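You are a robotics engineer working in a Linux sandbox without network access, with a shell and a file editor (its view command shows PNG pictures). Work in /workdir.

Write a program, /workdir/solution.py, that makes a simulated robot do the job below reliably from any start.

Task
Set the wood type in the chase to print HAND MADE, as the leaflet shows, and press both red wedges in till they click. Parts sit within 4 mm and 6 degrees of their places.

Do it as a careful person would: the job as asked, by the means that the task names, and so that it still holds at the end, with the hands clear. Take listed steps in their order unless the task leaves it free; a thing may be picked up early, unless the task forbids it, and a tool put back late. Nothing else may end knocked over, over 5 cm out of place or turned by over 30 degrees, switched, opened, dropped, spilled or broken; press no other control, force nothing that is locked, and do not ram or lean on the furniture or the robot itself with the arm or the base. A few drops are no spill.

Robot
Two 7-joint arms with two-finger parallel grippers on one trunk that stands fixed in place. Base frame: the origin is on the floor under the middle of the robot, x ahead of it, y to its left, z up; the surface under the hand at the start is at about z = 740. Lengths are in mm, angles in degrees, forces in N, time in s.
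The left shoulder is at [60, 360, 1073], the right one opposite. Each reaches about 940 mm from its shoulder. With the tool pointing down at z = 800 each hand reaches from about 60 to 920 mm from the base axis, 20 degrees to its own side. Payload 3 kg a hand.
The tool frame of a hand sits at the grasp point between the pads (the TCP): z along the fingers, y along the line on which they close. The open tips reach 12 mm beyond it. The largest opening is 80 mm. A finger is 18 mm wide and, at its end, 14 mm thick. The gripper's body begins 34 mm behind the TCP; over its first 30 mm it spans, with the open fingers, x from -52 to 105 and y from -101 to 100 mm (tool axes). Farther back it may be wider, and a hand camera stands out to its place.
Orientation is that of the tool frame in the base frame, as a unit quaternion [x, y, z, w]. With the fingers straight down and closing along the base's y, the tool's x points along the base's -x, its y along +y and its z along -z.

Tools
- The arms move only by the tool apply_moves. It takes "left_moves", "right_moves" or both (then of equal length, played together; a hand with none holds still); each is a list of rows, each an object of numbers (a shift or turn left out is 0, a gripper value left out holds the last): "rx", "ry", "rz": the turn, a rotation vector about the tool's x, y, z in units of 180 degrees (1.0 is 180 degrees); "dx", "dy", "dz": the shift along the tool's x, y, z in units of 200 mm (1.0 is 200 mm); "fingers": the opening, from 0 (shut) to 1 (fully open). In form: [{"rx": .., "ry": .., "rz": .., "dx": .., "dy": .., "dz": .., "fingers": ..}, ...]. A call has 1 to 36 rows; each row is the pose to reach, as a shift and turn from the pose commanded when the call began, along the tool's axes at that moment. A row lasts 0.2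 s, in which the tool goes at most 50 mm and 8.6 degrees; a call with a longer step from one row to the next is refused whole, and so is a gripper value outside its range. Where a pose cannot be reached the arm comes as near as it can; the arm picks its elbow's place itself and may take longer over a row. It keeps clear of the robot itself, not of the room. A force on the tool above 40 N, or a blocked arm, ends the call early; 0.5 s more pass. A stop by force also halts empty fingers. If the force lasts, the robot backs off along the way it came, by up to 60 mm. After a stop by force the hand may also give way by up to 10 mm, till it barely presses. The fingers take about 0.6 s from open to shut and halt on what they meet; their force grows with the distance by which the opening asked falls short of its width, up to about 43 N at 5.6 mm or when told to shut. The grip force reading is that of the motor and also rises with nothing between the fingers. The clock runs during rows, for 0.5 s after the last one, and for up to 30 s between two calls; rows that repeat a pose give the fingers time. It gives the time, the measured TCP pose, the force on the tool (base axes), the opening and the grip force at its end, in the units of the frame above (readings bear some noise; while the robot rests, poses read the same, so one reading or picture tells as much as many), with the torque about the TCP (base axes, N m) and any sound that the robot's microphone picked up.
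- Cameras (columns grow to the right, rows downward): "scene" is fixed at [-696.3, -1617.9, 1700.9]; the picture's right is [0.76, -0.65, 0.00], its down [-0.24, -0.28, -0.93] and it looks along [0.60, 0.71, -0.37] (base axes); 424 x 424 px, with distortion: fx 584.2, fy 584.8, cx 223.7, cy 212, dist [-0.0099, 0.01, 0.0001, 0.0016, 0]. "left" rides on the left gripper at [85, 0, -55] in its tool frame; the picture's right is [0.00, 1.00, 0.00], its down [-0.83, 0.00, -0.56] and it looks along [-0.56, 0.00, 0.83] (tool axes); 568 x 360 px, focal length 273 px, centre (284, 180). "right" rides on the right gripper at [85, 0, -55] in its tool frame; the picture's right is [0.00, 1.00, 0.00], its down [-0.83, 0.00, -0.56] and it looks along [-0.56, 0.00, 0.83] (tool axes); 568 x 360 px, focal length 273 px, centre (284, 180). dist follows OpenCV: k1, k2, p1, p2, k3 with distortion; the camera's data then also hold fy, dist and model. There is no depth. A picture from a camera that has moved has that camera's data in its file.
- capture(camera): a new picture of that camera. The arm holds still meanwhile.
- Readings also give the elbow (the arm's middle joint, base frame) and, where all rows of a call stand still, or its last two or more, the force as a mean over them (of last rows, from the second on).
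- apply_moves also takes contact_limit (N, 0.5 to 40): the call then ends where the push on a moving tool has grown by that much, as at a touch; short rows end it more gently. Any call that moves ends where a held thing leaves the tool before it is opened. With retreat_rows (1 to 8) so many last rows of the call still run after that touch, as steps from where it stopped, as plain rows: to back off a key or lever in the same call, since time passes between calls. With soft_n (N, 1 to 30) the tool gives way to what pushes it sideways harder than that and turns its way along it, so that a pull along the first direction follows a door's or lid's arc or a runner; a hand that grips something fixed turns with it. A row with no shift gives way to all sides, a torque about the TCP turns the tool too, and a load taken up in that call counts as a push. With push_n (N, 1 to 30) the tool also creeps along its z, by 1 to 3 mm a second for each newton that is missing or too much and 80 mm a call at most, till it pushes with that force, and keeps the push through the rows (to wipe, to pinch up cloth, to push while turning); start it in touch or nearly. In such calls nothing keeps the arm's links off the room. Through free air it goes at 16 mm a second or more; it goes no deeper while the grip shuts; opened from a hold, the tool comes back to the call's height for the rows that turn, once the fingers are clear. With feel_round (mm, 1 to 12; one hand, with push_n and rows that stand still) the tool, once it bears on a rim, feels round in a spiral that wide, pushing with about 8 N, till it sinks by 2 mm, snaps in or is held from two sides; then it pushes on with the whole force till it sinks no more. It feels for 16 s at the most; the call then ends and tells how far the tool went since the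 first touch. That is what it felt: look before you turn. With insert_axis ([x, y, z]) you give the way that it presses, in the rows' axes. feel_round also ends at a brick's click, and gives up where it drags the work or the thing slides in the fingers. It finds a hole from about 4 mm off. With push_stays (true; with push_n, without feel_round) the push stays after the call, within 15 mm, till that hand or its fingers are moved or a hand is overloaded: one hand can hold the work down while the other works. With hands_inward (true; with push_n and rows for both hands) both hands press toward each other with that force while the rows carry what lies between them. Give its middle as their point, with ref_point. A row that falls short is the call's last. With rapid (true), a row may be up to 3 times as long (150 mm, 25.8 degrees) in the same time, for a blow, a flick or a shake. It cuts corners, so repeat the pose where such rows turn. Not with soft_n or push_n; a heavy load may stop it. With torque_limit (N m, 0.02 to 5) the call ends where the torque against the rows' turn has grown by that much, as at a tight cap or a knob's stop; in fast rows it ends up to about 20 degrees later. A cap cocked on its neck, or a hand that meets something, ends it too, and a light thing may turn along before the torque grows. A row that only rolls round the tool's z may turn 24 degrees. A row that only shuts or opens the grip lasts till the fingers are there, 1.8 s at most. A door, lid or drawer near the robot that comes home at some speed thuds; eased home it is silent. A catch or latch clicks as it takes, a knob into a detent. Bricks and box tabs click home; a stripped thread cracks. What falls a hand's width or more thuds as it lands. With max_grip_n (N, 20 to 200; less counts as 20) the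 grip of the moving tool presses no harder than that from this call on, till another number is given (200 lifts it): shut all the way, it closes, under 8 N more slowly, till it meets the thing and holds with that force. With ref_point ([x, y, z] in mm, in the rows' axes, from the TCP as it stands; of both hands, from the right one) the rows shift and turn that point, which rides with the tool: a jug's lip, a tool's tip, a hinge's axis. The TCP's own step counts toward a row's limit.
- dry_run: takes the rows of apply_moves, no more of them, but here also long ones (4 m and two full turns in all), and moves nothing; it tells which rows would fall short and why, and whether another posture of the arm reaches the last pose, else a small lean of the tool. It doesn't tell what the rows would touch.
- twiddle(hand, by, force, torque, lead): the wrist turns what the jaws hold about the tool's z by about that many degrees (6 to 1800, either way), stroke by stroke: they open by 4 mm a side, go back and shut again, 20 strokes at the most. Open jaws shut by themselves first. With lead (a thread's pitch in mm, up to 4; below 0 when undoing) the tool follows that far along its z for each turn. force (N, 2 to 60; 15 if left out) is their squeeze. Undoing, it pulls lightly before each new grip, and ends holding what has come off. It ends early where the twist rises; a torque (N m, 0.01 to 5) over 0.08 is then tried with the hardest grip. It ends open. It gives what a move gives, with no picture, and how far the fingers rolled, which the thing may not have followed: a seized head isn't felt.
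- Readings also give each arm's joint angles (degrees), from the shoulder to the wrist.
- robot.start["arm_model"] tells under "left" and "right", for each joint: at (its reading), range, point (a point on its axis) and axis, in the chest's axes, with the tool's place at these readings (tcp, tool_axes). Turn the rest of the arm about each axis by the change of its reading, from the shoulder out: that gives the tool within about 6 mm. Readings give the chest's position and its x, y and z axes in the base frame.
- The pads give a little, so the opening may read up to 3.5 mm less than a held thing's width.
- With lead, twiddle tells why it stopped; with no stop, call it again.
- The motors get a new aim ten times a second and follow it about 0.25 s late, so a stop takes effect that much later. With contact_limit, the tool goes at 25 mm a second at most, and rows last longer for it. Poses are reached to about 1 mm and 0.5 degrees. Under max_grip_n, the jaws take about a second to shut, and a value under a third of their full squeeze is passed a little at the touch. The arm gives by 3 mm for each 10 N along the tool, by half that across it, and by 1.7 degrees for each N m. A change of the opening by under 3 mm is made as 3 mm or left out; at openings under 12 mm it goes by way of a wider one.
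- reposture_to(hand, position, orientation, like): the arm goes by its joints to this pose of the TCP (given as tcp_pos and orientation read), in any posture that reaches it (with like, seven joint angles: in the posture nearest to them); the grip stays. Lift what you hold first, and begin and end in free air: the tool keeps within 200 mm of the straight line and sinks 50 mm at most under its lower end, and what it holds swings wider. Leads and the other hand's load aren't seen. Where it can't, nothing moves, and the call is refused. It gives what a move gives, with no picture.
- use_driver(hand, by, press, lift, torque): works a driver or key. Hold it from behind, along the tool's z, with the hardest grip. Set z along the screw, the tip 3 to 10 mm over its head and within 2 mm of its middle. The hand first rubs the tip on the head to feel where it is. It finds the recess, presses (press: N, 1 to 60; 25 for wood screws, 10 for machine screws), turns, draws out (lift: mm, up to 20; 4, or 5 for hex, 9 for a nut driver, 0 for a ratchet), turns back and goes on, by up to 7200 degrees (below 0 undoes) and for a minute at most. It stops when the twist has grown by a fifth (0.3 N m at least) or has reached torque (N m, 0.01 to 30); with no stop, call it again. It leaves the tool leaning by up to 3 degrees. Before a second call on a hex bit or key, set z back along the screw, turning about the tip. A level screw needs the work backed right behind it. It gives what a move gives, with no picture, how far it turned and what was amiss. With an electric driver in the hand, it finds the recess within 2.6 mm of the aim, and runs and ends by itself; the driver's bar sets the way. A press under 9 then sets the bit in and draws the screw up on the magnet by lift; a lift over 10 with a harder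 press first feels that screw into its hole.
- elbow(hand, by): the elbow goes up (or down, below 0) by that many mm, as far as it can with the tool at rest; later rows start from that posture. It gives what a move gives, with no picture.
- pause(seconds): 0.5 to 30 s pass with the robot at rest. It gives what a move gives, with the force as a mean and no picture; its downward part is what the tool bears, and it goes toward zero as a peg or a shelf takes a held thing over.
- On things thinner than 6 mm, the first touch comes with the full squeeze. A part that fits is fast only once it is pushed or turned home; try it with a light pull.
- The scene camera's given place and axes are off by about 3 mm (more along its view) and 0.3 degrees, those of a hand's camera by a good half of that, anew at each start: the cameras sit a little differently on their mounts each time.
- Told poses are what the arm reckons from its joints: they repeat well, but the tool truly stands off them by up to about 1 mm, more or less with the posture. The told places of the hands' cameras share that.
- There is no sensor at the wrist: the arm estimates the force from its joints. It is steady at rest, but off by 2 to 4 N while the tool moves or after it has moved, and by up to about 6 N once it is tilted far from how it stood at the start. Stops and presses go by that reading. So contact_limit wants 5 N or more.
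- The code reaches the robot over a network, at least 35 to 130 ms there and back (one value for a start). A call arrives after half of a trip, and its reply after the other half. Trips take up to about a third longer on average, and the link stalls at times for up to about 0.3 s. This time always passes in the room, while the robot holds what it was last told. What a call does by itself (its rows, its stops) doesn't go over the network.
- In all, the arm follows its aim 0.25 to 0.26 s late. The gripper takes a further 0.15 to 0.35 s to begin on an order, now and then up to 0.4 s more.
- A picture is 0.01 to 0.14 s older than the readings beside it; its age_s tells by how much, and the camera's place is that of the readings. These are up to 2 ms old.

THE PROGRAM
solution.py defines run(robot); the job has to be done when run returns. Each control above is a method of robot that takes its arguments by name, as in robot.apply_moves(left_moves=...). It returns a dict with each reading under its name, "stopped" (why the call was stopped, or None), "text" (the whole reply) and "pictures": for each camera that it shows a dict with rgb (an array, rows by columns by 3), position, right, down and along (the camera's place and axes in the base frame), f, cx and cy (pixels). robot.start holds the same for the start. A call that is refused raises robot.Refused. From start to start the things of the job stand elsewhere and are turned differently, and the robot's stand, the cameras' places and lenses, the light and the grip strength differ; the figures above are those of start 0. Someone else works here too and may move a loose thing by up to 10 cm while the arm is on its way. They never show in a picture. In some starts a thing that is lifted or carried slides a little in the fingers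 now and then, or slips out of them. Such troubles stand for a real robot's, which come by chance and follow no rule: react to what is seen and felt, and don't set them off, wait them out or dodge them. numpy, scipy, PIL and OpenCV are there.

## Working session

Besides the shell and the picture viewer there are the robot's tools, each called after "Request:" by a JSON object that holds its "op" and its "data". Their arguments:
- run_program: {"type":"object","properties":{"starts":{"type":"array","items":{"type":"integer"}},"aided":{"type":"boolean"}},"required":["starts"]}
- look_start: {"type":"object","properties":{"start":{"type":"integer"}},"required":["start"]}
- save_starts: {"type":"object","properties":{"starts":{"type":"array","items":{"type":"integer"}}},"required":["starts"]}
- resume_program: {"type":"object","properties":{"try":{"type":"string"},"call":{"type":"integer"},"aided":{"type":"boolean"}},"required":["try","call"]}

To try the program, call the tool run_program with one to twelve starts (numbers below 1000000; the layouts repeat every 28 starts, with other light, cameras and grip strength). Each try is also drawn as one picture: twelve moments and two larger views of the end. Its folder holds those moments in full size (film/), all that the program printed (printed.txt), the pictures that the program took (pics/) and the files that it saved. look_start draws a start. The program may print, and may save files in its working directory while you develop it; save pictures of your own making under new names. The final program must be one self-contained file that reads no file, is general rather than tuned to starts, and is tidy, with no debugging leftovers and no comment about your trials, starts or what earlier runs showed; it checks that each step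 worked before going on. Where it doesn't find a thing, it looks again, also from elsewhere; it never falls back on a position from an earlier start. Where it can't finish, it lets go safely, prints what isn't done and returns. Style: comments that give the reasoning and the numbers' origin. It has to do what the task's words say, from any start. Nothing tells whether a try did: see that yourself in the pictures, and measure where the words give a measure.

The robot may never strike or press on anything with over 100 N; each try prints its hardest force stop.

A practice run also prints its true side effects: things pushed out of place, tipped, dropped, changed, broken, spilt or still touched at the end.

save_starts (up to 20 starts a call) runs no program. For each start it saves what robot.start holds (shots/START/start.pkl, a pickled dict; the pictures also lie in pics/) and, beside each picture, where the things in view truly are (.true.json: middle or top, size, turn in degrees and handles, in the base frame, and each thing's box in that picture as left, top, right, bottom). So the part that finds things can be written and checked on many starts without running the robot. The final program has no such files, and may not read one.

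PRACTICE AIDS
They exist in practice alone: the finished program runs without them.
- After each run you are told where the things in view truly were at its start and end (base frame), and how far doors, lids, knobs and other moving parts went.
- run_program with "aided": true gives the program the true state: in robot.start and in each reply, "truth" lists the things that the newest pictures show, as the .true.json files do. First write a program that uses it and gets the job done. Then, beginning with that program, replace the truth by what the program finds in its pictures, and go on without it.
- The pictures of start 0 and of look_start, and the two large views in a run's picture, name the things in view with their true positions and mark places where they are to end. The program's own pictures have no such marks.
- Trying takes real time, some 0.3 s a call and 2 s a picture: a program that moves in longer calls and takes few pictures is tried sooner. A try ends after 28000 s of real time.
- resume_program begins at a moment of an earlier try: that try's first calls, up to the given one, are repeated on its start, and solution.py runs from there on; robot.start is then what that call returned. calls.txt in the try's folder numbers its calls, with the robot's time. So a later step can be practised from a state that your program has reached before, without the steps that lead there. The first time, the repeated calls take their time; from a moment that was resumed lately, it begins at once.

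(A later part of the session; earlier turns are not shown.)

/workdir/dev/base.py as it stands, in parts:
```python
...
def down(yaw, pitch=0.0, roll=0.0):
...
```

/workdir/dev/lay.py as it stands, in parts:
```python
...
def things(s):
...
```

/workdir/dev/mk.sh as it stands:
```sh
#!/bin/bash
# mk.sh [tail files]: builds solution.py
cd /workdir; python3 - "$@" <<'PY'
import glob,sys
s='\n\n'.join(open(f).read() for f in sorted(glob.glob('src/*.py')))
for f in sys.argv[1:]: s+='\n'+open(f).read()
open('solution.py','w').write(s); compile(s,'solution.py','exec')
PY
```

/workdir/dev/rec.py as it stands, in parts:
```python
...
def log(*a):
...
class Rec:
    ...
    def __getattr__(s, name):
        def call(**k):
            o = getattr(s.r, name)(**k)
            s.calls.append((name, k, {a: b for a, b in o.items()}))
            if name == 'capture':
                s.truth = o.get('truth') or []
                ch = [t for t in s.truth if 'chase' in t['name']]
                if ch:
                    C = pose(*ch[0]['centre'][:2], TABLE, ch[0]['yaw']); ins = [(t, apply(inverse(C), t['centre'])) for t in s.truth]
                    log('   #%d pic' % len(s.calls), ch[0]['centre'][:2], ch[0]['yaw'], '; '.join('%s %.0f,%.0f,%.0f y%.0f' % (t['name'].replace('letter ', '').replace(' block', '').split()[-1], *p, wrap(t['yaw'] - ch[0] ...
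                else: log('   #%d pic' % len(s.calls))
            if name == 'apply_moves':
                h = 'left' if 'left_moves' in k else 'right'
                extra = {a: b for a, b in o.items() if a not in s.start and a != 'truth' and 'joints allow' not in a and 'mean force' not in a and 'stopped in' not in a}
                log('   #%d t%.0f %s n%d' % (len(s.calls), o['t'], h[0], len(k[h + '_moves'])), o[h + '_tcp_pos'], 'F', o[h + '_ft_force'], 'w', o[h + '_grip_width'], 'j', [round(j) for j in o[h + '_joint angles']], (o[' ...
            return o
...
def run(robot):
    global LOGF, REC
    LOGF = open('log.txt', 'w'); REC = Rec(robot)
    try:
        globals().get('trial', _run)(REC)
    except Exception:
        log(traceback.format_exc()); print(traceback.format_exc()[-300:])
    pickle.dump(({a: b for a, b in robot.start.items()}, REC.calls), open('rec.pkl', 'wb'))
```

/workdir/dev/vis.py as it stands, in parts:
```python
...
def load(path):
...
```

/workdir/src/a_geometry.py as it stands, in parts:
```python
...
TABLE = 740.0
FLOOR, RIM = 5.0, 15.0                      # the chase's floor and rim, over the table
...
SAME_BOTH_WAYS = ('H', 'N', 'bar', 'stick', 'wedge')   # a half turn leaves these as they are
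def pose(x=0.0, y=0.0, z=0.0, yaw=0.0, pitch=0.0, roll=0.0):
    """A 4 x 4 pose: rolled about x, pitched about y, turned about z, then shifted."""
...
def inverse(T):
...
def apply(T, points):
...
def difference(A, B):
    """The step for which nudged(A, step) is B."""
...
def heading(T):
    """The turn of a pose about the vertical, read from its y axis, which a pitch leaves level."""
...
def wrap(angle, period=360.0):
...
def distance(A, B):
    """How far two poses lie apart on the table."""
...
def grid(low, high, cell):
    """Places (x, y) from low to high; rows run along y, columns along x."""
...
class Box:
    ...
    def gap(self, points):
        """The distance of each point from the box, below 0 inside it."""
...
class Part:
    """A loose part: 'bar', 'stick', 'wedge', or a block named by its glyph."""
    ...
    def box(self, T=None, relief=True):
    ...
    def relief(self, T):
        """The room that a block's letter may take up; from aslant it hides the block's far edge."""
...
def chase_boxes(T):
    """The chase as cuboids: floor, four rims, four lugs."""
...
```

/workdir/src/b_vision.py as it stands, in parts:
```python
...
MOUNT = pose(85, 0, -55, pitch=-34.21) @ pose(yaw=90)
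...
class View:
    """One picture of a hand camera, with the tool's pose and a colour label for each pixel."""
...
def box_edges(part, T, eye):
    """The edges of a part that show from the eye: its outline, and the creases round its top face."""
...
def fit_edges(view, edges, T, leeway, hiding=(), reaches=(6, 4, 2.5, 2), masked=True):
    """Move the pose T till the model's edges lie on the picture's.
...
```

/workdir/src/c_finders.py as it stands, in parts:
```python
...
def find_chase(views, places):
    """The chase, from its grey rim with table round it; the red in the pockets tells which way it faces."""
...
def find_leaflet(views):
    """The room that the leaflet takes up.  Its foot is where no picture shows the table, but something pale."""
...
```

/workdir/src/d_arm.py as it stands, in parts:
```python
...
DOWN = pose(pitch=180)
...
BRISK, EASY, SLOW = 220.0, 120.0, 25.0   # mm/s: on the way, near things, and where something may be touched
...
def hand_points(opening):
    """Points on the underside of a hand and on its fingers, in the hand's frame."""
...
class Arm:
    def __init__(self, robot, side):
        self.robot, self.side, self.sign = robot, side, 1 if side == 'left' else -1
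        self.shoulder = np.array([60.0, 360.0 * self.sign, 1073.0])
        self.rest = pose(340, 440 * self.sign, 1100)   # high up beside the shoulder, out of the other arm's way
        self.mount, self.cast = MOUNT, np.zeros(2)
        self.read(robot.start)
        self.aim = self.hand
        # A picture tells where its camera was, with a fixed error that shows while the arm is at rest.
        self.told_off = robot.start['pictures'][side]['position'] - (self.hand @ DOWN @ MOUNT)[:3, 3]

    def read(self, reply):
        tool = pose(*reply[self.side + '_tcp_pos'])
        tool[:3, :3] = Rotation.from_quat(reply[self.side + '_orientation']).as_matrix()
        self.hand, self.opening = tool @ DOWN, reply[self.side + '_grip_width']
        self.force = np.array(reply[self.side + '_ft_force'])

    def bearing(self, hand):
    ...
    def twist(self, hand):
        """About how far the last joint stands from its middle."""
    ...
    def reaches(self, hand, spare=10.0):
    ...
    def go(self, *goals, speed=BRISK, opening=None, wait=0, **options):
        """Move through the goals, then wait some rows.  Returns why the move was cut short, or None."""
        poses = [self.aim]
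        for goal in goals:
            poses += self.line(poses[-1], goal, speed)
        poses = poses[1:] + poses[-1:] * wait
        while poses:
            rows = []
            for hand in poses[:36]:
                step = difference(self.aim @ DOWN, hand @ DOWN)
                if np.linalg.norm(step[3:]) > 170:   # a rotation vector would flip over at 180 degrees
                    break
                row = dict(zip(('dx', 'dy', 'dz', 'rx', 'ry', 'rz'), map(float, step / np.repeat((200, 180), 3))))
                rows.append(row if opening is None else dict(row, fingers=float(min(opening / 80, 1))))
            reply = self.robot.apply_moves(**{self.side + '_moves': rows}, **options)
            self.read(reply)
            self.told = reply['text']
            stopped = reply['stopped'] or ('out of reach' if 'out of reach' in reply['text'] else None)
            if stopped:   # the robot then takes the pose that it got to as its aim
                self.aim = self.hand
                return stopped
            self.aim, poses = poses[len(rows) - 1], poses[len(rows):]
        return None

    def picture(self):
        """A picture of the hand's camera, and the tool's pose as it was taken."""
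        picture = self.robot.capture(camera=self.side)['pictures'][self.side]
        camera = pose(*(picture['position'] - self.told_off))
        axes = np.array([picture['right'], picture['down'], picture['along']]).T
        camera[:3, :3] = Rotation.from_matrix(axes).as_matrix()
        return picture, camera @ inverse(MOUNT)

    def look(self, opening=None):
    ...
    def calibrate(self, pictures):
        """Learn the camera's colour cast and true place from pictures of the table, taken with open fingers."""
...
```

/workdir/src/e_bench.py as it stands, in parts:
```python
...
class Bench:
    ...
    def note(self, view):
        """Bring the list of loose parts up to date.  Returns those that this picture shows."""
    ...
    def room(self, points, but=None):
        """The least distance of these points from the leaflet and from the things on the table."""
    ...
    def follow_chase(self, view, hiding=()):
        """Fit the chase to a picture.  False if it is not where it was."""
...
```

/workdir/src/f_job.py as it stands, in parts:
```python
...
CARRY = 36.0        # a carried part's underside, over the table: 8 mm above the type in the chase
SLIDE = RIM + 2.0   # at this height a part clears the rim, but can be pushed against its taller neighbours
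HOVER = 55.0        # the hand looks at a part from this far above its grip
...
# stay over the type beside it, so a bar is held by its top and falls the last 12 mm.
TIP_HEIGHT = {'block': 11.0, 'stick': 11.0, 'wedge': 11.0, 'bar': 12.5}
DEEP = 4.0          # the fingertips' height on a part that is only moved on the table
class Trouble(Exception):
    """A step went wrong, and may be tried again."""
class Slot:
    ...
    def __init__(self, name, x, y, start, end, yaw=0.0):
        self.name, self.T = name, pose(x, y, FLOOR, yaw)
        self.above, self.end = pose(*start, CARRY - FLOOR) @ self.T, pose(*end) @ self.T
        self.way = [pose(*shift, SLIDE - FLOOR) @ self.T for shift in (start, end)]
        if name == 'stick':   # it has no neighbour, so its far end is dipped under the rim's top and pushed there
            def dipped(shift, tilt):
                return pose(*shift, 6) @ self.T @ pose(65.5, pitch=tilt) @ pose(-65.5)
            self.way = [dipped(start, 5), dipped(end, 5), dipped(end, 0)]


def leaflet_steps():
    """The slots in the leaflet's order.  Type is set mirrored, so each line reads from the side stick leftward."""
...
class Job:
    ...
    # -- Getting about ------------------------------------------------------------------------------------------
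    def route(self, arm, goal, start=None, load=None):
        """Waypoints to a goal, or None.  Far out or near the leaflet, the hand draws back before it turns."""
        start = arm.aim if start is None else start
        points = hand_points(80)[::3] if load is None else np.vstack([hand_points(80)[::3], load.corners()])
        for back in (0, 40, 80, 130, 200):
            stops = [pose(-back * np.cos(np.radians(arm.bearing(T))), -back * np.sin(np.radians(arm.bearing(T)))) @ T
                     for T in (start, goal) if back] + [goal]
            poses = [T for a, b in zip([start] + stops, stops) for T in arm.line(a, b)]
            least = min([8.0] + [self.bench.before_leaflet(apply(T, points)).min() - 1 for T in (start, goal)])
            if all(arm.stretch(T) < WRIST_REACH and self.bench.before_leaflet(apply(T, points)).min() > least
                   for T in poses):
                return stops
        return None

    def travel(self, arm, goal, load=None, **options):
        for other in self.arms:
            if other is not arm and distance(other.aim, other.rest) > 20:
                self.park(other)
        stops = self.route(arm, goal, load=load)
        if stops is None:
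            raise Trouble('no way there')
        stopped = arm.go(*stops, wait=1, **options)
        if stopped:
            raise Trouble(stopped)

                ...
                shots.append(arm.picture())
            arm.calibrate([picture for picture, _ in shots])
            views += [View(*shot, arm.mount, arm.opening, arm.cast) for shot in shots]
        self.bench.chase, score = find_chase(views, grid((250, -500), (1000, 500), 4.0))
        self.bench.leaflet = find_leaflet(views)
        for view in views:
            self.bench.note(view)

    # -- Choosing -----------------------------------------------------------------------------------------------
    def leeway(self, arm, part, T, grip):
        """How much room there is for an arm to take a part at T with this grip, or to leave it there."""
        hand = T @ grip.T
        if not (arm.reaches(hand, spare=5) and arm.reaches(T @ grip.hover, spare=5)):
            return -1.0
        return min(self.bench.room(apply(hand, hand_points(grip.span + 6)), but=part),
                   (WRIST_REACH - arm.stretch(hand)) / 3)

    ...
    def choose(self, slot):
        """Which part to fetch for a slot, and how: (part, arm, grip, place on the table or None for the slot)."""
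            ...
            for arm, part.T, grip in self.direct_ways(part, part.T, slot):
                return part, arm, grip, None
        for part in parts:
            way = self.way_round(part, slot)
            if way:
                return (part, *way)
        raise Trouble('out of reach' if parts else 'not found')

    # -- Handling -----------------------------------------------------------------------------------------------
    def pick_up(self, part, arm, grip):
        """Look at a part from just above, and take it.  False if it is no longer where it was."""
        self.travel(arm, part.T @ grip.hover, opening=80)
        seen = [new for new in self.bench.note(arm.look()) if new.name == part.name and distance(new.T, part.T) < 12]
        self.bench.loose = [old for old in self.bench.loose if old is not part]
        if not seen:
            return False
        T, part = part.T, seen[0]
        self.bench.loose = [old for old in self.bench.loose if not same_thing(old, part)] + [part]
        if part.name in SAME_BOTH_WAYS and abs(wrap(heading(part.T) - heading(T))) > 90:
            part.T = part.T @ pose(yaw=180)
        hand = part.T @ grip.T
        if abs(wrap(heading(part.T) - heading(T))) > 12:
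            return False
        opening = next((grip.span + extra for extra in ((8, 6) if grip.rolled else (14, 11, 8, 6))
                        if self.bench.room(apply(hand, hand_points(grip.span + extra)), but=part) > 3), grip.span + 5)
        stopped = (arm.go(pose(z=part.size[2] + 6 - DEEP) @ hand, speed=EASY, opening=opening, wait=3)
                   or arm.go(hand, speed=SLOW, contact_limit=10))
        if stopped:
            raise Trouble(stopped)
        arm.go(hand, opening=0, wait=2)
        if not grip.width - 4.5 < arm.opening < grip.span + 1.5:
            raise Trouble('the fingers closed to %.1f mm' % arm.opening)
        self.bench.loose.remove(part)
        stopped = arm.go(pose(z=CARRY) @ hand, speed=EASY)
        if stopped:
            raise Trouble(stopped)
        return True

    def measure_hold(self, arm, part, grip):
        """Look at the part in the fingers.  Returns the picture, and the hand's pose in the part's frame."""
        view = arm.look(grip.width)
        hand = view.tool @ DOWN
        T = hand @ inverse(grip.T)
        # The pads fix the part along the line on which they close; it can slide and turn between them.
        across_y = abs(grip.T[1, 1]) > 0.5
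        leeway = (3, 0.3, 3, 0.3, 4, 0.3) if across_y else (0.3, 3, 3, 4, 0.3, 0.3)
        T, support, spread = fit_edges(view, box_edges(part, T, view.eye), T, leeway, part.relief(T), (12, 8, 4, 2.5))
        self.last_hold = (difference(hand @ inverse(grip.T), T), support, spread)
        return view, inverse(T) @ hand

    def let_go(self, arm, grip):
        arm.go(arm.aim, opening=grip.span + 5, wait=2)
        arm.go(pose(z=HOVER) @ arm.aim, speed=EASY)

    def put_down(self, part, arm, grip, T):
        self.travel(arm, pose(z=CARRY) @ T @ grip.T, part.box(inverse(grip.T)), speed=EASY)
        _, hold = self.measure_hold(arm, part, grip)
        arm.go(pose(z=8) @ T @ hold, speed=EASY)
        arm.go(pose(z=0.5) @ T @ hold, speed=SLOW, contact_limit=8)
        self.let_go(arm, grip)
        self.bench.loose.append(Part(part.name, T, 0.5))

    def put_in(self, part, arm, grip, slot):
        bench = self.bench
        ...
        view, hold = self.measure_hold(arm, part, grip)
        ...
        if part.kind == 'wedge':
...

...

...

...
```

```bash
cd /workdir && python3 - <<'E'
s=open('src/d_arm.py').read()
s=s.replace("""        self.mount, self.cast = MOUNT, np.zeros(2)
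""","""        self.mount, self.cast = MOUNT, np.zeros(2)
        self.load = None   # the part in the fingers and its grip
        self.clicks = 0
""")
s=s.replace("""        self.force = np.array(reply[self.side + '_ft_force'])
""","""        self.clicks += any(word in str(reply.get('heard')) for word in ('snap', 'click'))
""")
s=s.replace("            self.told = reply['text']\n","")
s=s.replace("""    def picture(self):""","""    def swing(self, hand):
        \"\"\"Go to a pose by the joints, with the elbow on top.

        In straight moves the elbow wanders, till a joint comes to its end; this sets it right again.
        \"\"\"
        like = [-self.sign * self.bearing(hand), 5, 0, 135, 0, 45, self.sign * self.twist(hand) - 45]
        self.read(self.robot.reposture_to(hand=self.side, position=hand[:3, 3].tolist(), like=like,
                                          orientation=Rotation.from_matrix((hand @ DOWN)[:3, :3]).as_quat().tolist()))
        self.aim = hand if np.abs(difference(hand, self.hand)).max() < 2 else self.hand

    def drawn_in(self, hand):
        \"\"\"An upright pose near this one from which a swing can't meet the leaflet, nor sink to the table's things.\"\"\"
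        out = hand[:2, 3] - self.shoulder[:2]
        place = self.shoulder[:2] + out * min(1, 520 / np.linalg.norm(out))
        return pose(*place, max(hand[2, 3], TABLE + 110), heading(hand))

    def picture(self):""")
open('src/d_arm.py','w').write(s)

s=open('src/f_job.py').read()
s=s.replace("'wedge': 11.0, 'bar': 12.5}","'wedge': 12.5, 'bar': 12.5}")
old=s[s.index("    def travel(self"):s.index("    # -- Choosing")]
new='''    def travel(self, arm, goal, **options):
        part, grip = arm.load or (None, None)
        stops = self.route(arm, goal, part and part.box(inverse(grip.T)))
        if stops is None:
            raise Trouble('there is no way past the leaflet')
        self.move(arm, *stops, wait=1, **options)

    def move(self, arm, *goals, **options):
        stopped = arm.go(*goals, **options)
        if stopped:
            raise Trouble(stopped)

    def approach(self, arm, goal, opening=80):
        """Bring an empty hand to a pose, with the other arm out of the way."""
        for other in self.arms:
            if other is not arm:
                self.park(other)
        if np.abs(difference(arm.aim, goal) / (3, 3, 6, 1, 1, 1)).max() > 40:
            self.draw_in(arm)
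            arm.swing(arm.drawn_in(goal))
        self.travel(arm, goal, opening=opening)

    def draw_in(self, arm):
        goal = arm.drawn_in(arm.aim)
        if np.abs(difference(arm.aim, goal)).max() > 20:
            arm.go(*(self.route(arm, goal) or [goal]))

    def park(self, arm):
        if distance(arm.aim, arm.rest) > 20:
            self.draw_in(arm)
            arm.swing(arm.rest)

    # -- Looking round ------------------------------------------------------------------------------------------
    def survey(self, shift=(0, 0)):
        """Eight pictures from 260 mm up cover the table; the camera is tipped to look nearly straight down."""
        views = []
        for arm in self.arms:
            shots = []
            for x, y in np.add(((480, 400), (480, 135), (740, 135), (740, 400)), shift):
                (self.travel if shots else self.approach)(arm, pose(x, y * arm.sign, TABLE + 260, pitch=19))
                shots.append(arm.picture())
            arm.calibrate([picture for picture, _ in shots])
            views += [View(*shot, arm.mount, arm.opening, arm.cast) for shot in shots]
        self.bench.chase, score = find_chase(views, grid((250, -500), (1000, 500), 4.0))
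        log('chase score', score)
        self.bench.leaflet = find_leaflet(views)
        for view in views:
            self.bench.note(view)

    def look_at(self, arm, place):
        """A picture from 200 mm up, which covers more than 100 mm all round the place."""
        goal = pose(np.clip(place[0] + 20, 400, 740), np.clip(place[1], -420, 420), TABLE + 200, pitch=19)
        if not arm.reaches(goal):
            arm = self.arms[0 if place[1] > 0 else 1]
        self.approach(arm, goal)
        return arm.look()

'''
s=s.replace(old,new)
s=s.replace("def route(self, arm, goal, start=None, load=None):","def route(self, arm, goal, load=None):").replace("start = arm.aim if start is None else start","start = arm.aim")
old=s[s.index("    # -- Handling"):]
new='''    # -- Handling -----------------------------------------------------------------------------------------------
    def pick_up(self, part, arm, grip):
        """Look at a part from just above, and take it."""
        bench = self.bench
        self.approach(arm, part.T @ grip.hover)
        bench.loose.remove(part)
        seen = [new for new in bench.note(arm.look()) if new.name == part.name and distance(new.T, part.T) < 15]
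        if not seen:
            raise Trouble('it is no longer where it was')
        part, turn = seen[0], heading(seen[0].T) - heading(part.T)
        if part.name in SAME_BOTH_WAYS and abs(wrap(turn)) > 90:
            part.T, turn = part.T @ pose(yaw=180), turn + 180
        if abs(wrap(turn)) > 12 or self.leeway(arm, part, part.T, grip) < 0:
            return False
        hand = part.T @ grip.T
        opening = next((grip.span + extra for extra in ((8, 6) if grip.rolled else (14, 11, 8, 6))
                        if bench.room(apply(hand, hand_points(grip.span + extra)), but=part) > 3), grip.span + 5)
        self.move(arm, pose(z=part.size[2] + 6 - DEEP) @ hand, speed=EASY, opening=opening, wait=3)
        self.move(arm, hand, speed=SLOW, contact_limit=10)
        arm.go(hand, opening=0, wait=2)
        if not grip.width - 3.5 < arm.opening < grip.span + 1.5:
            width = arm.opening
            arm.go(hand, opening=opening, wait=3)
            raise Trouble('the fingers closed to %.1f mm' % width)
        bench.loose = [other for other in bench.loose if other is not part]
        arm.load = part, grip
        self.move(arm, pose(z=CARRY) @ hand, speed=EASY)
        return True

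    def measure_hold(self, arm):
        """Look at the part in the fingers.  Returns the picture, and the hand's pose in the part's frame."""
        part, grip = arm.load
        view = arm.look(grip.width)
        hand = view.tool @ DOWN
        T = hand @ inverse(grip.T)
        # The pads fix the part along the line on which they close; it can slide and turn between them.
        across_y = abs(grip.T[1, 1]) > 0.5
        leeway = (3, 0.3, 3, 0.3, 4, 0.3) if across_y else (0.3, 3, 3, 4, 0.3, 0.3)
        T, support, spread = fit_edges(view, box_edges(part, T, view.eye), T, leeway, part.relief(T), (12, 8, 4, 2.5))
        log('hold', part.name, difference(hand @ inverse(grip.T), T), '%.2f' % support, T[:3, 3])
        return view, inverse(T) @ hand

    def let_go(self, arm):
        _, grip = arm.load
        arm.go(arm.aim, opening=grip.span + 5, wait=2)
        arm.load = None
        arm.go(pose(z=HOVER + 15) @ arm.aim, speed=EASY)
        if np.abs(difference(arm.aim, arm.hand)).max() > 2:   # a press leaves the robot's own aim deeper
            arm.aim = arm.hand

    def put_down(self, arm, T):
        part, grip = arm.load
        self.travel(arm, pose(z=CARRY) @ T @ grip.T, speed=EASY)
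        self.move(arm, pose(z=12) @ T @ grip.T, speed=EASY)
        arm.go(pose(z=0.5) @ T @ grip.T, speed=SLOW, contact_limit=8)
        self.let_go(arm)
        self.bench.loose.append(Part(part.name, T, 0.5))

    def seat(self, arm, slot):
        """One try at bringing the held part from above its slot down into it.  True if it got there."""
        bench, (part, grip) = self.bench, arm.load
        self.travel(arm, bench.chase @ slot.above @ grip.T, speed=EASY)
        view, hold = self.measure_hold(arm)
        if not bench.follow_chase(view, [part.box(view.tool @ DOWN @ inverse(hold))]):
            raise Trouble('the chase is not where it was')
        sag = pose(*(arm.aim - view.tool @ DOWN)[:3, 3])
        fingers = hand_points(grip.width + 5)
        solid = chase_boxes(np.eye(4)) + [other.box() for other in bench.set]
        drop = next(z for z in np.arange(0.5, 30, 0.5)
                    if min(box.gap(apply(pose(z=z) @ slot.end @ hold, fingers)).min() for box in solid) > 0.9)
        way = [pose(z=max(0, FLOOR + drop - SLIDE)) @ T for T in slot.way] + [pose(z=drop) @ slot.end]
        first, *pushes, last = [sag @ bench.chase @ T @ hold for T in way]
        if not (arm.go(first, speed=SLOW, contact_limit=8) or arm.go(*pushes, speed=SLOW, wait=1)):
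            # The hand goes down from where the push really left it, so that the part doesn't rub on its neighbour.
            arm.go(pose(*0.7 * (arm.hand - arm.aim)[:2, 3]) @ last, speed=SLOW, contact_limit=10)
        log('seat', part.name, 'drop', drop, (arm.hand - last)[:3, 3].round(1), 'chase %.2f' % bench.last_fit[0], bench.chase[:3, 3], '%.1f' % heading(bench.chase))
        if arm.opening < grip.width - 5:
            raise Trouble('it left the fingers')
        if arm.hand[2, 3] - last[2, 3] < 3.5 and distance(arm.hand, last) < 4:
            return True
        self.move(arm, pose(z=first[2, 3] + CARRY - SLIDE - arm.aim[2, 3]) @ arm.aim, speed=EASY)
        return False

    def press(self, arm, clicks):
        """Push down on a wedge till the arm has heard more than so many clicks."""
        for force in (22, 30):
            if arm.clicks == clicks:
                arm.go(arm.aim, wait=5, push_n=force)
        return arm.clicks > clicks

    def put_in(self, arm, slot):
        (part, grip), clicks = arm.load, arm.clicks
        if not any(self.seat(arm, slot) for _ in range(3)):
            raise Trouble('it does not go down into its place')
        if part.kind == 'wedge':
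            log('pressed', self.press(arm, clicks))
        self.let_go(arm)
        view = arm.look()
        self.bench.set.append(Part(part.name, slot.rest))
        for other in self.bench.set:
            if part.kind == 'bar' and other.kind == 'block':
                other.T[1, 3] = 46 if other.T[1, 3] > 20 else -10

    def recover(self, arm):
        if arm.load and arm.opening < arm.load[1].width - 5:
            arm.load = None
        if arm.load:
            raise Trouble('holding')
        arm.go(pose(z=max(0, TABLE + 80 - arm.aim[2, 3])) @ arm.aim)
        self.bench.note(self.look_at(arm, arm.aim[:2, 3]))

    def fill(self, slot):
        for attempt in range(8):
            part, arm, grip, place = self.choose(slot)
            log('==', slot.name, arm.side, part.T[:2, 3], 'cost %.0f' % grip.cost, None if place is None else place[:2, 3])
            try:
                if not self.pick_up(part, arm, grip):
                    continue
                if place is None:
                    return self.put_in(arm, slot)
                self.put_down(arm, place)
            except Trouble as trouble:
                log('TROUBLE', slot.name, trouble)
                self.recover(arm)
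        raise Trouble('gave up')


def run(robot):
    job = Job(robot)
    job.survey()
    for slot in leaflet_steps():
        job.fill(slot)
    for arm in job.arms:
        job.park(arm)
'''
s=s.replace(old,new)
s=s.replace("        self.way = [pose(*shift","        self.rest = pose(0, min(end[1], 0)) @ self.T\n        self.way = [pose(*shift")
open('src/f_job.py','w').write(s)

s=open('dev/rec.py').read()
s=s.replace("""            if name == 'apply_moves':
""","""            if name == 'reposture_to':
                h = k['hand']; log('   #%d t%.0f %s swing' % (len(s.calls), o['t'], h[0]), o[h + '_tcp_pos'], 'j', [round(j) for j in o[h + '_joint angles']], o['stopped'] or '')
            if name == 'apply_moves':
""")
s=s.replace("print(traceback.format_exc()[-300:])","print(traceback.format_exc()[-80:])")
open('dev/rec.py','w').write(s)
E
dev/mk.sh dev/rec.py
```

```text
(no output)
```

Request:
{"op": "run_program", "data": {"starts": [0,1,2,3,4,9], "aided": true}}

```text
start 0: the program ran to its end; ended at 427 s after 287 calls; force stops 0; side effects: none; picture: runs/014_start0/film.png
truly, at the start (base frame, mm): iron chase middle [589.0, -19.0, 747.0], turned -94.0 degrees; letter a block middle [421.0, -34.0, 752.0], turned -63.0 degrees; letter n block middle [658.0, 213.0, 752.0], turned 98.0 degrees; letter d block middle [771.0, -185.0, 752.0], turned 94.0 degrees; leaf block middle [713.0, 91.0, 752.0], turned 170.0 degrees; leaf block middle [432.0, -203.0, 752.0], turned -156.0 degrees; letter m block middle [713.0, -302.0, 752.0], turned 81.0 degrees; letter a block middle [544.0, 154.0, 752.0], turned 155.0 degrees; letter d block middle [771.0, 27.0, 752.0], turned 156.0 degrees; letter e block middle [735.0, 228.0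, 752.0], turned -137.0 degrees; spacing bar middle [492.0, 423.0, 749.0], turned -17.0 degrees; spacing bar middle [624.0, 343.0, 749.0], turned 16.0 degrees; side stick middle [631.0, -209.0, 749.0], turned -171.0 degrees; locking wedge middle [780.0, -248.0, 750.0], turned -60.0 degrees; locking wedge middle [489.0, -235.0, 750.0], turned -162.0 degrees; letter t block middle [625.0, 165.0, 752.0], turned -88.0 degrees
truly, at the end (base frame, mm): iron chase middle [589.0, -19.0, 747.0], turned -94.0 degrees; letter h block middle [632.0, -70.0, 757.0], turned 86.0 degrees; letter a block middle [633.0, -42.0, 757.0], turned -94.0 degrees; letter n block middle [635.0, -14.0, 757.0], turned 86.0 degrees; letter d block middle [581.0, 17.0, 757.0], turned -94.0 degrees; leaf block middle [639.0, 42.0, 757.0], turned -94.0 degrees; leaf block middle [576.0, -66.0, 757.0], turned -94.0 degrees; letter m block middle [578.0, -38.0, 757.0], turned -94.0 degrees; letter a block middle [579.0, -11.0, 757.0], turned -94.0 degrees; letter d block middle [637.0, 14.0, 757.0], turned -94.0 degrees; letter e block middle [583.0, 45.0, 757.0], turned -94.0 degrees; spacing bar middle [551.0, -8.0, 754.0], turned -94.0 degrees; spacing bar middle [607.0, -12.0, 754.0], turned -94.0 degrees; side stick middle [585.0, -90.0, 754.0], turned 176.0 degrees; locking wedge middle [530.0, -46.0, 762.0], turned -94.0 degrees; locking wedge middle [535.0, 33.0, 756.0], turned -93.0 degrees

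start 1: the program ran to its end; ended at 510 s after 351 calls; force stops 0; side effects: none; picture: runs/014_start1/film.png
truly, at the start (base frame, mm): iron chase middle [577.0, -14.0, 747.0], turned -91.0 degrees; letter h block middle [667.0, -169.0, 752.0], turned 0.0 degrees; letter a block middle [862.0, -309.0, 752.0], turned -90.0 degrees; letter n block middle [765.0, 13.0, 752.0], turned -89.0 degrees; letter d block middle [544.0, -403.0, 752.0], turned -124.0 degrees; leaf block middle [501.0, 295.0, 752.0], turned -62.0 degrees; leaf block middle [442.0, -163.0, 752.0], turned -111.0 degrees; letter m block middle [544.0, -212.0, 752.0], turned -157.0 degrees; letter d block middle [419.0, -22.0, 752.0], turned 60.0 degrees; letter e block middle [577.0, 230.0, 752.0], turned 89.0 degrees; spacing bar middle [710.0, 170.0, 749.0], turned 85.0 degrees; spacing bar middle [677.0, 399.0, 749.0], turned -123.0 degrees; side stick middle [742.0, -181.0, 749.0], turned 79.0 degrees; locking wedge middle [735.0, -282.0, 750.0], turned -170.0 degrees; locking wedge middle [681.0, -376.0, 750.0], turned 83.0 degrees; letter l block middle [545.0, -301.0, 752.0], turned -93.0 degrees
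truly, at the end (base frame, mm): iron chase middle [577.0, -14.0, 747.0], turned -91.0 degrees; letter h block middle [622.0, -63.0, 757.0], turned 89.0 degrees; letter a block middle [548.0, -6.0, 757.0], turned -91.0 degrees; letter n block middle [623.0, -7.0, 757.0], turned -91.0 degrees; letter d block middle [624.0, 21.0, 757.0], turned -91.0 degrees; leaf block middle [546.0, -62.0, 757.0], turned -91.0 degrees; leaf block middle [624.0, 49.0, 757.0], turned -91.0 degrees; letter m block middle [546.0, -34.0, 757.0], turned -91.0 degrees; letter a block middle [623.0, -35.0, 757.0], turned -91.0 degrees; letter d block middle [548.0, 23.0, 757.0], turned -91.0 degrees; letter e block middle [548.0, 52.0, 757.0], turned -91.0 degrees; spacing bar middle [595.0, -7.0, 754.0], turned 89.0 degrees; spacing bar middle [677.0, 399.0, 749.0], turned -123.0 degrees; side stick middle [576.0, -85.0, 754.0], turned -1.0 degrees; locking wedge middle [735.0, -282.0, 750.0], turned -170.0 degrees; locking wedge middle [681.0, -376.0, 750.0], turned 83.0 degrees
y", line 1130, in fill
    raise Trouble('gave up')
<run_path>.Trouble: gave up

start 2: the program ran to its end; ended at 409 s after 283 calls; force stops 0; side effects: none; picture: runs/014_start2/film.png
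truly, at the start (base frame, mm): iron chase middle [585.0, -100.0, 747.0], turned -90.0 degrees; letter h block middle [649.0, 222.0, 752.0], turned 179.0 degrees; letter a block middle [698.0, -333.0, 752.0], turned -69.0 degrees; letter n block middle [550.0, -252.0, 752.0], turned -105.0 degrees; letter d block middle [380.0, -310.0, 752.0], turned -156.0 degrees; leaf block middle [503.0, 91.0, 752.0], turned 155.0 degrees; leaf block middle [364.0, -171.0, 752.0], turned -91.0 degrees; letter m block middle [417.0, -71.0, 752.0], turned -176.0 degrees; letter a block middle [484.0, 258.0, 752.0], turned 112.0 degrees; letter d block middle [466.0, -169.0, 752.0], turned 23.0 degrees; letter e block middle [751.0, -56.0, 752.0], turned -67.0 degrees; spacing bar middle [732.0, 189.0, 749.0], turned 92.0 degrees; spacing bar middle [851.0, 209.0, 749.0], turned -121.0 degrees; side stick middle [763.0, -397.0, 749.0], turned 165.0 degrees; locking wedge middle [771.0, 46.0, 750.0], turned 47.0 degrees; locking wedge middle [661.0, -275.0, 750.0], turned 164.0 degrees
truly, at the end (base frame, mm): iron chase middle [585.0, -101.0, 747.0], turned -90.0 degrees; letter h block middle [631.0, -149.0, 757.0], turned 90.0 degrees; letter a block middle [631.0, -121.0, 757.0], turned -90.0 degrees; letter n block middle [631.0, -93.0, 757.0], turned -90.0 degrees; letter d block middle [574.0, -65.0, 757.0], turned -90.0 degrees; leaf block middle [630.0, -36.0, 757.0], turned -90.0 degrees; leaf block middle [575.0, -149.0, 757.0], turned -90.0 degrees; letter m block middle [575.0, -121.0, 757.0], turned -90.0 degrees; letter a block middle [575.0, -93.0, 757.0], turned -90.0 degrees; letter d block middle [631.0, -65.0, 757.0], turned -90.0 degrees; letter e block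 middle [574.0, -37.0, 757.0], turned -90.0 degrees; spacing bar middle [603.0, -92.0, 754.0], turned 90.0 degrees; spacing bar middle [546.0, -92.0, 754.0], turned 90.0 degrees; side stick middle [585.0, -172.0, 754.0], turned -180.0 degrees; locking wedge middle [528.0, -132.0, 756.0], turned 90.0 degrees; locking wedge middle [528.0, -52.0, 756.0], turned 90.0 degrees

start 3: the program ran to its end; ended at 488 s after 321 calls; force stops 0; side effects: none; picture: runs/014_start3/film.png
truly, at the start (base frame, mm): iron chase middle [487.0, -80.0, 747.0], turned 77.0 degrees; letter h block middle [830.0, 200.0, 752.0], turned 91.0 degrees; letter a block middle [642.0, -347.0, 752.0], turned -129.0 degrees; letter n block middle [706.0, 279.0, 752.0], turned -127.0 degrees; letter d block middle [563.0, -533.0, 752.0], turned 100.0 degrees; leaf block middle [368.0, 204.0, 752.0], turned -54.0 degrees; leaf block middle [631.0, -459.0, 752.0], turned -21.0 degrees; letter m block middle [687.0, -270.0, 752.0], turned 84.0 degrees; letter a block middle [504.0, 147.0, 752.0], turned -11.0 degrees; letter d block middle [760.0, -126.0, 752.0], turned -132.0 degrees; letter e block middle [437.0, 88.0, 752.0], turned -77.0 degrees; spacing bar middle [718.0, 204.0, 749.0], turned 159.0 degrees; spacing bar middle [654.0, -73.0, 749.0], turned -83.0 degrees; side stick middle [754.0, -383.0, 749.0], turned -102.0 degrees; locking wedge middle [720.0, -22.0, 750.0], turned 101.0 degrees; locking wedge middle [631.0, -241.0, 750.0], turned 59.0 degrees
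truly, at the end (base frame, mm): iron chase middle [488.0, -80.0, 747.0], turned 77.0 degrees; letter h block middle [453.0, -24.0, 757.0], turned 77.0 degrees; letter a block middle [497.0, -91.0, 757.0], turned 77.0 degrees; letter n block middle [441.0, -78.0, 757.0], turned -103.0 degrees; letter d block middle [435.0, -106.0, 757.0], turned 77.0 degrees; leaf block middle [508.0, -36.0, 757.0], turned 77.0 degrees; leaf block middle [428.0, -133.0, 757.0], turned 77.0 degrees; letter m block middle [502.0, -63.0, 757.0], turned 77.0 degrees; letter a block middle [447.0, -51.0, 757.0], turned 77.0 degrees; letter d block middle [489.0, -118.0, 757.0], turned 77.0 degrees; letter e block middle [483.0, -145.0, 757.0], turned 77.0 degrees; spacing bar middle [524.0, -98.0, 754.0], turned 77.0 degrees; spacing bar middle [468.0, -85.0, 754.0], turned -103.0 degrees; side stick middle [503.0, -11.0, 754.0], turned -13.0 degrees; locking wedge middle [550.0, -62.0, 756.0], turned 77.0 degrees; locking wedge middle [532.0, -140.0, 756.0], turned 77.0 degrees

start 4: the program ran to its end; ended at 255 s after 174 calls; force stops 0; side effects: type leaf1 is still touched; picture: runs/014_start4/film.png
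truly, at the start (base frame, mm): iron chase middle [511.0, 44.0, 747.0], turned 139.0 degrees; letter h block middle [616.0, 293.0, 752.0], turned 53.0 degrees; letter a block middle [808.0, -178.0, 752.0], turned -2.0 degrees; letter n block middle [729.0, 258.0, 752.0], turned -165.0 degrees; letter d block middle [825.0, -44.0, 752.0], turned 159.0 degrees; leaf block middle [785.0, 390.0, 752.0], turned 29.0 degrees; leaf block middle [730.0, -55.0, 752.0], turned -92.0 degrees; letter m block middle [764.0, -380.0, 752.0], turned -93.0 degrees; letter a block middle [589.0, 390.0, 752.0], turned 158.0 degrees; letter d block middle [698.0, -111.0, 752.0], turned -37.0 degrees; letter e block middle [791.0, 245.0, 752.0], turned 167.0 degrees; spacing bar middle [871.0, 305.0, 749.0], turned -8.0 degrees; spacing bar middle [768.0, 34.0, 749.0], turned -15.0 degrees; side stick middle [850.0, -295.0, 749.0], turned -93.0 degrees; locking wedge middle [720.0, -241.0, 750.0], turned 128.0 degrees; locking wedge middle [697.0, -331.0, 750.0], turned 179.0 degrees
truly, at the end (base frame, mm): iron chase middle [510.0, 44.0, 747.0], turned 138.0 degrees; letter h block middle [445.0, 40.0, 757.0], turned -42.0 degrees; letter a block middle [808.0, -178.0, 752.0], turned -2.0 degrees; letter n block middle [487.0, 3.0, 757.0], turned 138.0 degrees; letter d block middle [825.0, -44.0, 752.0], turned 159.0 degrees; leaf block middle [493.0, 99.0, 788.0], turned 138.0 degrees; leaf block middle [529.0, -34.0, 757.0], turned 138.0 degrees; letter m block middle [764.0, -380.0, 752.0], turned -93.0 degrees; letter a block middle [466.0, 22.0, 757.0], turned 138.0 degrees; letter d block middle [508.0, -15.0, 757.0], turned 138.0 degrees; spacing bar middle [871.0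, 305.0, 749.0], turned -8.0 degrees; spacing bar middle [512.0, 30.0, 754.0], turned -42.0 degrees; side stick middle [457.0, 91.0, 754.0], turned 48.0 degrees; locking wedge middle [720.0, -241.0, 750.0], turned 128.0 degrees; locking wedge middle [697.0, -331.0, 750.0], turned 179.0 degrees; letter t block middle [725.0, 165.0, 752.0], turned -88.0 degrees
 line 1113, in recover
    raise Trouble('holding')
<run_path>.Trouble: holding

start 9: the program ran to its end; ended at 415 s after 282 calls; force stops 0; side effects: none; picture: runs/014_start9/film.png
truly, at the start (base frame, mm): iron chase middle [437.0, 26.0, 747.0], turned 62.0 degrees; letter h block middle [595.0, 258.0, 752.0], turned -35.0 degrees; letter a block middle [463.0, -141.0, 752.0], turned -113.0 degrees; letter n block middle [674.0, 34.0, 752.0], turned -65.0 degrees; letter d block middle [711.0, -342.0, 752.0], turned 90.0 degrees; leaf block middle [541.0, 360.0, 752.0], turned -111.0 degrees; leaf block middle [713.0, 113.0, 752.0], turned -58.0 degrees; letter m block middle [666.0, -79.0, 752.0], turned 50.0 degrees; letter a block middle [669.0, 331.0, 752.0], turned 93.0 degrees; letter d block middle [742.0, -150.0, 752.0], turned 152.0 degrees; letter e block middle [479.0, 314.0, 752.0], turned 162.0 degrees; spacing bar middle [684.0, 228.0, 749.0], turned -94.0 degrees; spacing bar middle [794.0, 307.0, 749.0], turned 153.0 degrees; side stick middle [663.0, -232.0, 749.0], turned 120.0 degrees; locking wedge middle [583.0, -57.0, 750.0], turned -113.0 degrees; locking wedge middle [553.0, -215.0, 750.0], turned -123.0 degrees
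truly, at the end (base frame, mm): iron chase middle [437.0, 28.0, 747.0], turned 62.0 degrees; letter h block middle [419.0, 91.0, 757.0], turned 62.0 degrees; letter a block middle [406.0, 67.0, 757.0], turned 62.0 degrees; letter n block middle [393.0, 42.0, 757.0], turned -118.0 degrees; letter d block middle [429.0, -9.0, 757.0], turned 62.0 degrees; leaf block middle [366.0, -7.0, 757.0], turned 62.0 degrees; leaf block middle [469.0, 65.0, 757.0], turned 62.0 degrees; letter m block middle [456.0, 40.0, 757.0], turned 62.0 degrees; letter a block middle [442.0, 15.0, 757.0], turned 62.0 degrees; letter d block middle [380.0, 17.0, 757.0], turned 62.0 degrees; letter e block middle [416.0, -34.0, 757.0], turned 62.0 degrees; spacing bar middle [418.0, 29.0, 754.0], turned -118.0 degrees; spacing bar middle [467.0, 2.0, 754.0], turned -118.0 degrees; side stick middle [471.0, 90.0, 754.0], turned 152.0 degrees; locking wedge middle [464.0, -42.0, 756.0], turned -119.0 degrees; locking wedge middle [502.0, 28.0, 756.0], turned -119.0 degrees
```

```bash
cd /workdir; for r in runs/014_start*; do echo == $r; grep -i 'trouble\|pressed\|Error\|Refused\|score' $r/log.txt | cut -c1-200 | tail -15; grep ' pic' $r/log.txt | tail -1 | cut -c1-330; done
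```

```text
== runs/014_start0
chase score 2.2522192028985506
pressed True
pressed False
   #285 pic [589.0, -19.0] -94.0 h 48,46,17 y0; a 20,45,17 y0; n -8,46,17 y0; d -35,-10,17 y0; leaf -64,46,17 y0; leaf 48,-10,17 y0; m 20,-10,17 y0; a -7,-11,17 y0; d -36,46,17 y0; e -63,-10,17 y0; bar -8,-39,14 y0; bar -8,17,14 y0; stick 71,1,14 y-90; wedge 31,-57,22 y0; wedge -48,-57,16 y1
== runs/014_start1
chase score 2.2678078092650105
TROUBLE E stopped in row 14 (left hand): the held thing left the tool; the commanded pose is now the measured one
TROUBLE bar it is no longer where it was
TROUBLE bar it is no longer where it was
TROUBLE bar it is no longer where it was
TROUBLE bar it is no longer where it was
TROUBLE bar it is no longer where it was
TROUBLE bar it is no longer where it was
TROUBLE bar it is no longer where it was
TROUBLE bar it is no longer where it was
    raise Trouble('gave up')
<run_path>.Trouble: gave up
   #351 pic [577.0, -14.0] -91.0 h 48,46,17 y0; a -7,-29,17 y0; n -8,46,17 y0; d -36,46,17 y0; leaf 49,-30,17 y0; leaf -64,46,17 y0; m 21,-31,17 y0; a 20,46,17 y0; d -36,-30,17 y0; e -65,-30,17 y0; bar -7,18,14 y0; stick 71,0,14 y-90
== runs/014_start2
chase score 2.244742333074534
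pressed True
pressed True
   #281 pic [585.0, -101.0] -90.0 h 48,46,17 y0; a 20,46,17 y0; n -8,46,17 y0; d -36,-11,17 y0; leaf -65,45,17 y0; leaf 48,-10,17 y0; m 20,-10,17 y0; a -8,-10,17 y0; d -36,46,17 y0; e -64,-11,17 y0; bar -9,18,14 y0; bar -9,-39,14 y0; stick 71,0,14 y-90; wedge 31,-57,16 y0; wedge -49,-57,16 y0
== runs/014_start3
chase score 2.3218212182971016
pressed True
pressed True
   #319 pic [488.0, -80.0] 77.0 h 47,47,17 y0; a -9,-11,17 y0; n -9,46,17 y0; d -37,46,17 y0; leaf 47,-10,17 y0; leaf -65,47,17 y0; m 20,-10,17 y0; a 19,46,17 y0; d -37,-10,17 y0; e -64,-10,17 y0; bar -9,-39,14 y0; bar -9,18,14 y0; stick 71,1,14 y-90; wedge 31,-56,16 y0; wedge -49,-56,16 y0
== runs/014_start4
chase score 2.284552722243789
TROUBLE leaf it does not go down into its place
    raise Trouble('it does not go down into its place')
<run_path>.Trouble: it does not go down into its place
    raise Trouble('holding')
<run_path>.Trouble: holding
   #170 pic [510.0, 44.0] 138.0 h 46,46,17 y0; n -10,46,17 y0; leaf 44,-31,48 y0; leaf -66,45,17 y0; a 18,46,17 y0; d -38,45,17 y0; bar -10,8,14 y0; stick 71,1,14 y-90
== runs/014_start9
chase score 2.276838080680642
TROUBLE stick stopped in row 4 (right hand): the held thing left the tool; the commanded pose is now the measured one
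pressed True
pressed True
   #280 pic [437.0, 28.0] 62.0 h 47,45,17 y0; a 20,46,17 y0; n -8,45,17 y0; d -36,-10,17 y0; leaf -64,46,17 y0; leaf 48,-11,17 y0; m 20,-11,17 y0; a -9,-11,17 y0; d -36,45,17 y0; e -65,-11,17 y0; bar -8,17,14 y0; bar -9,-39,14 y0; stick 71,-1,14 y-90; wedge -49,-57,16 y-1; wedge 31,-57,16 y-1
```

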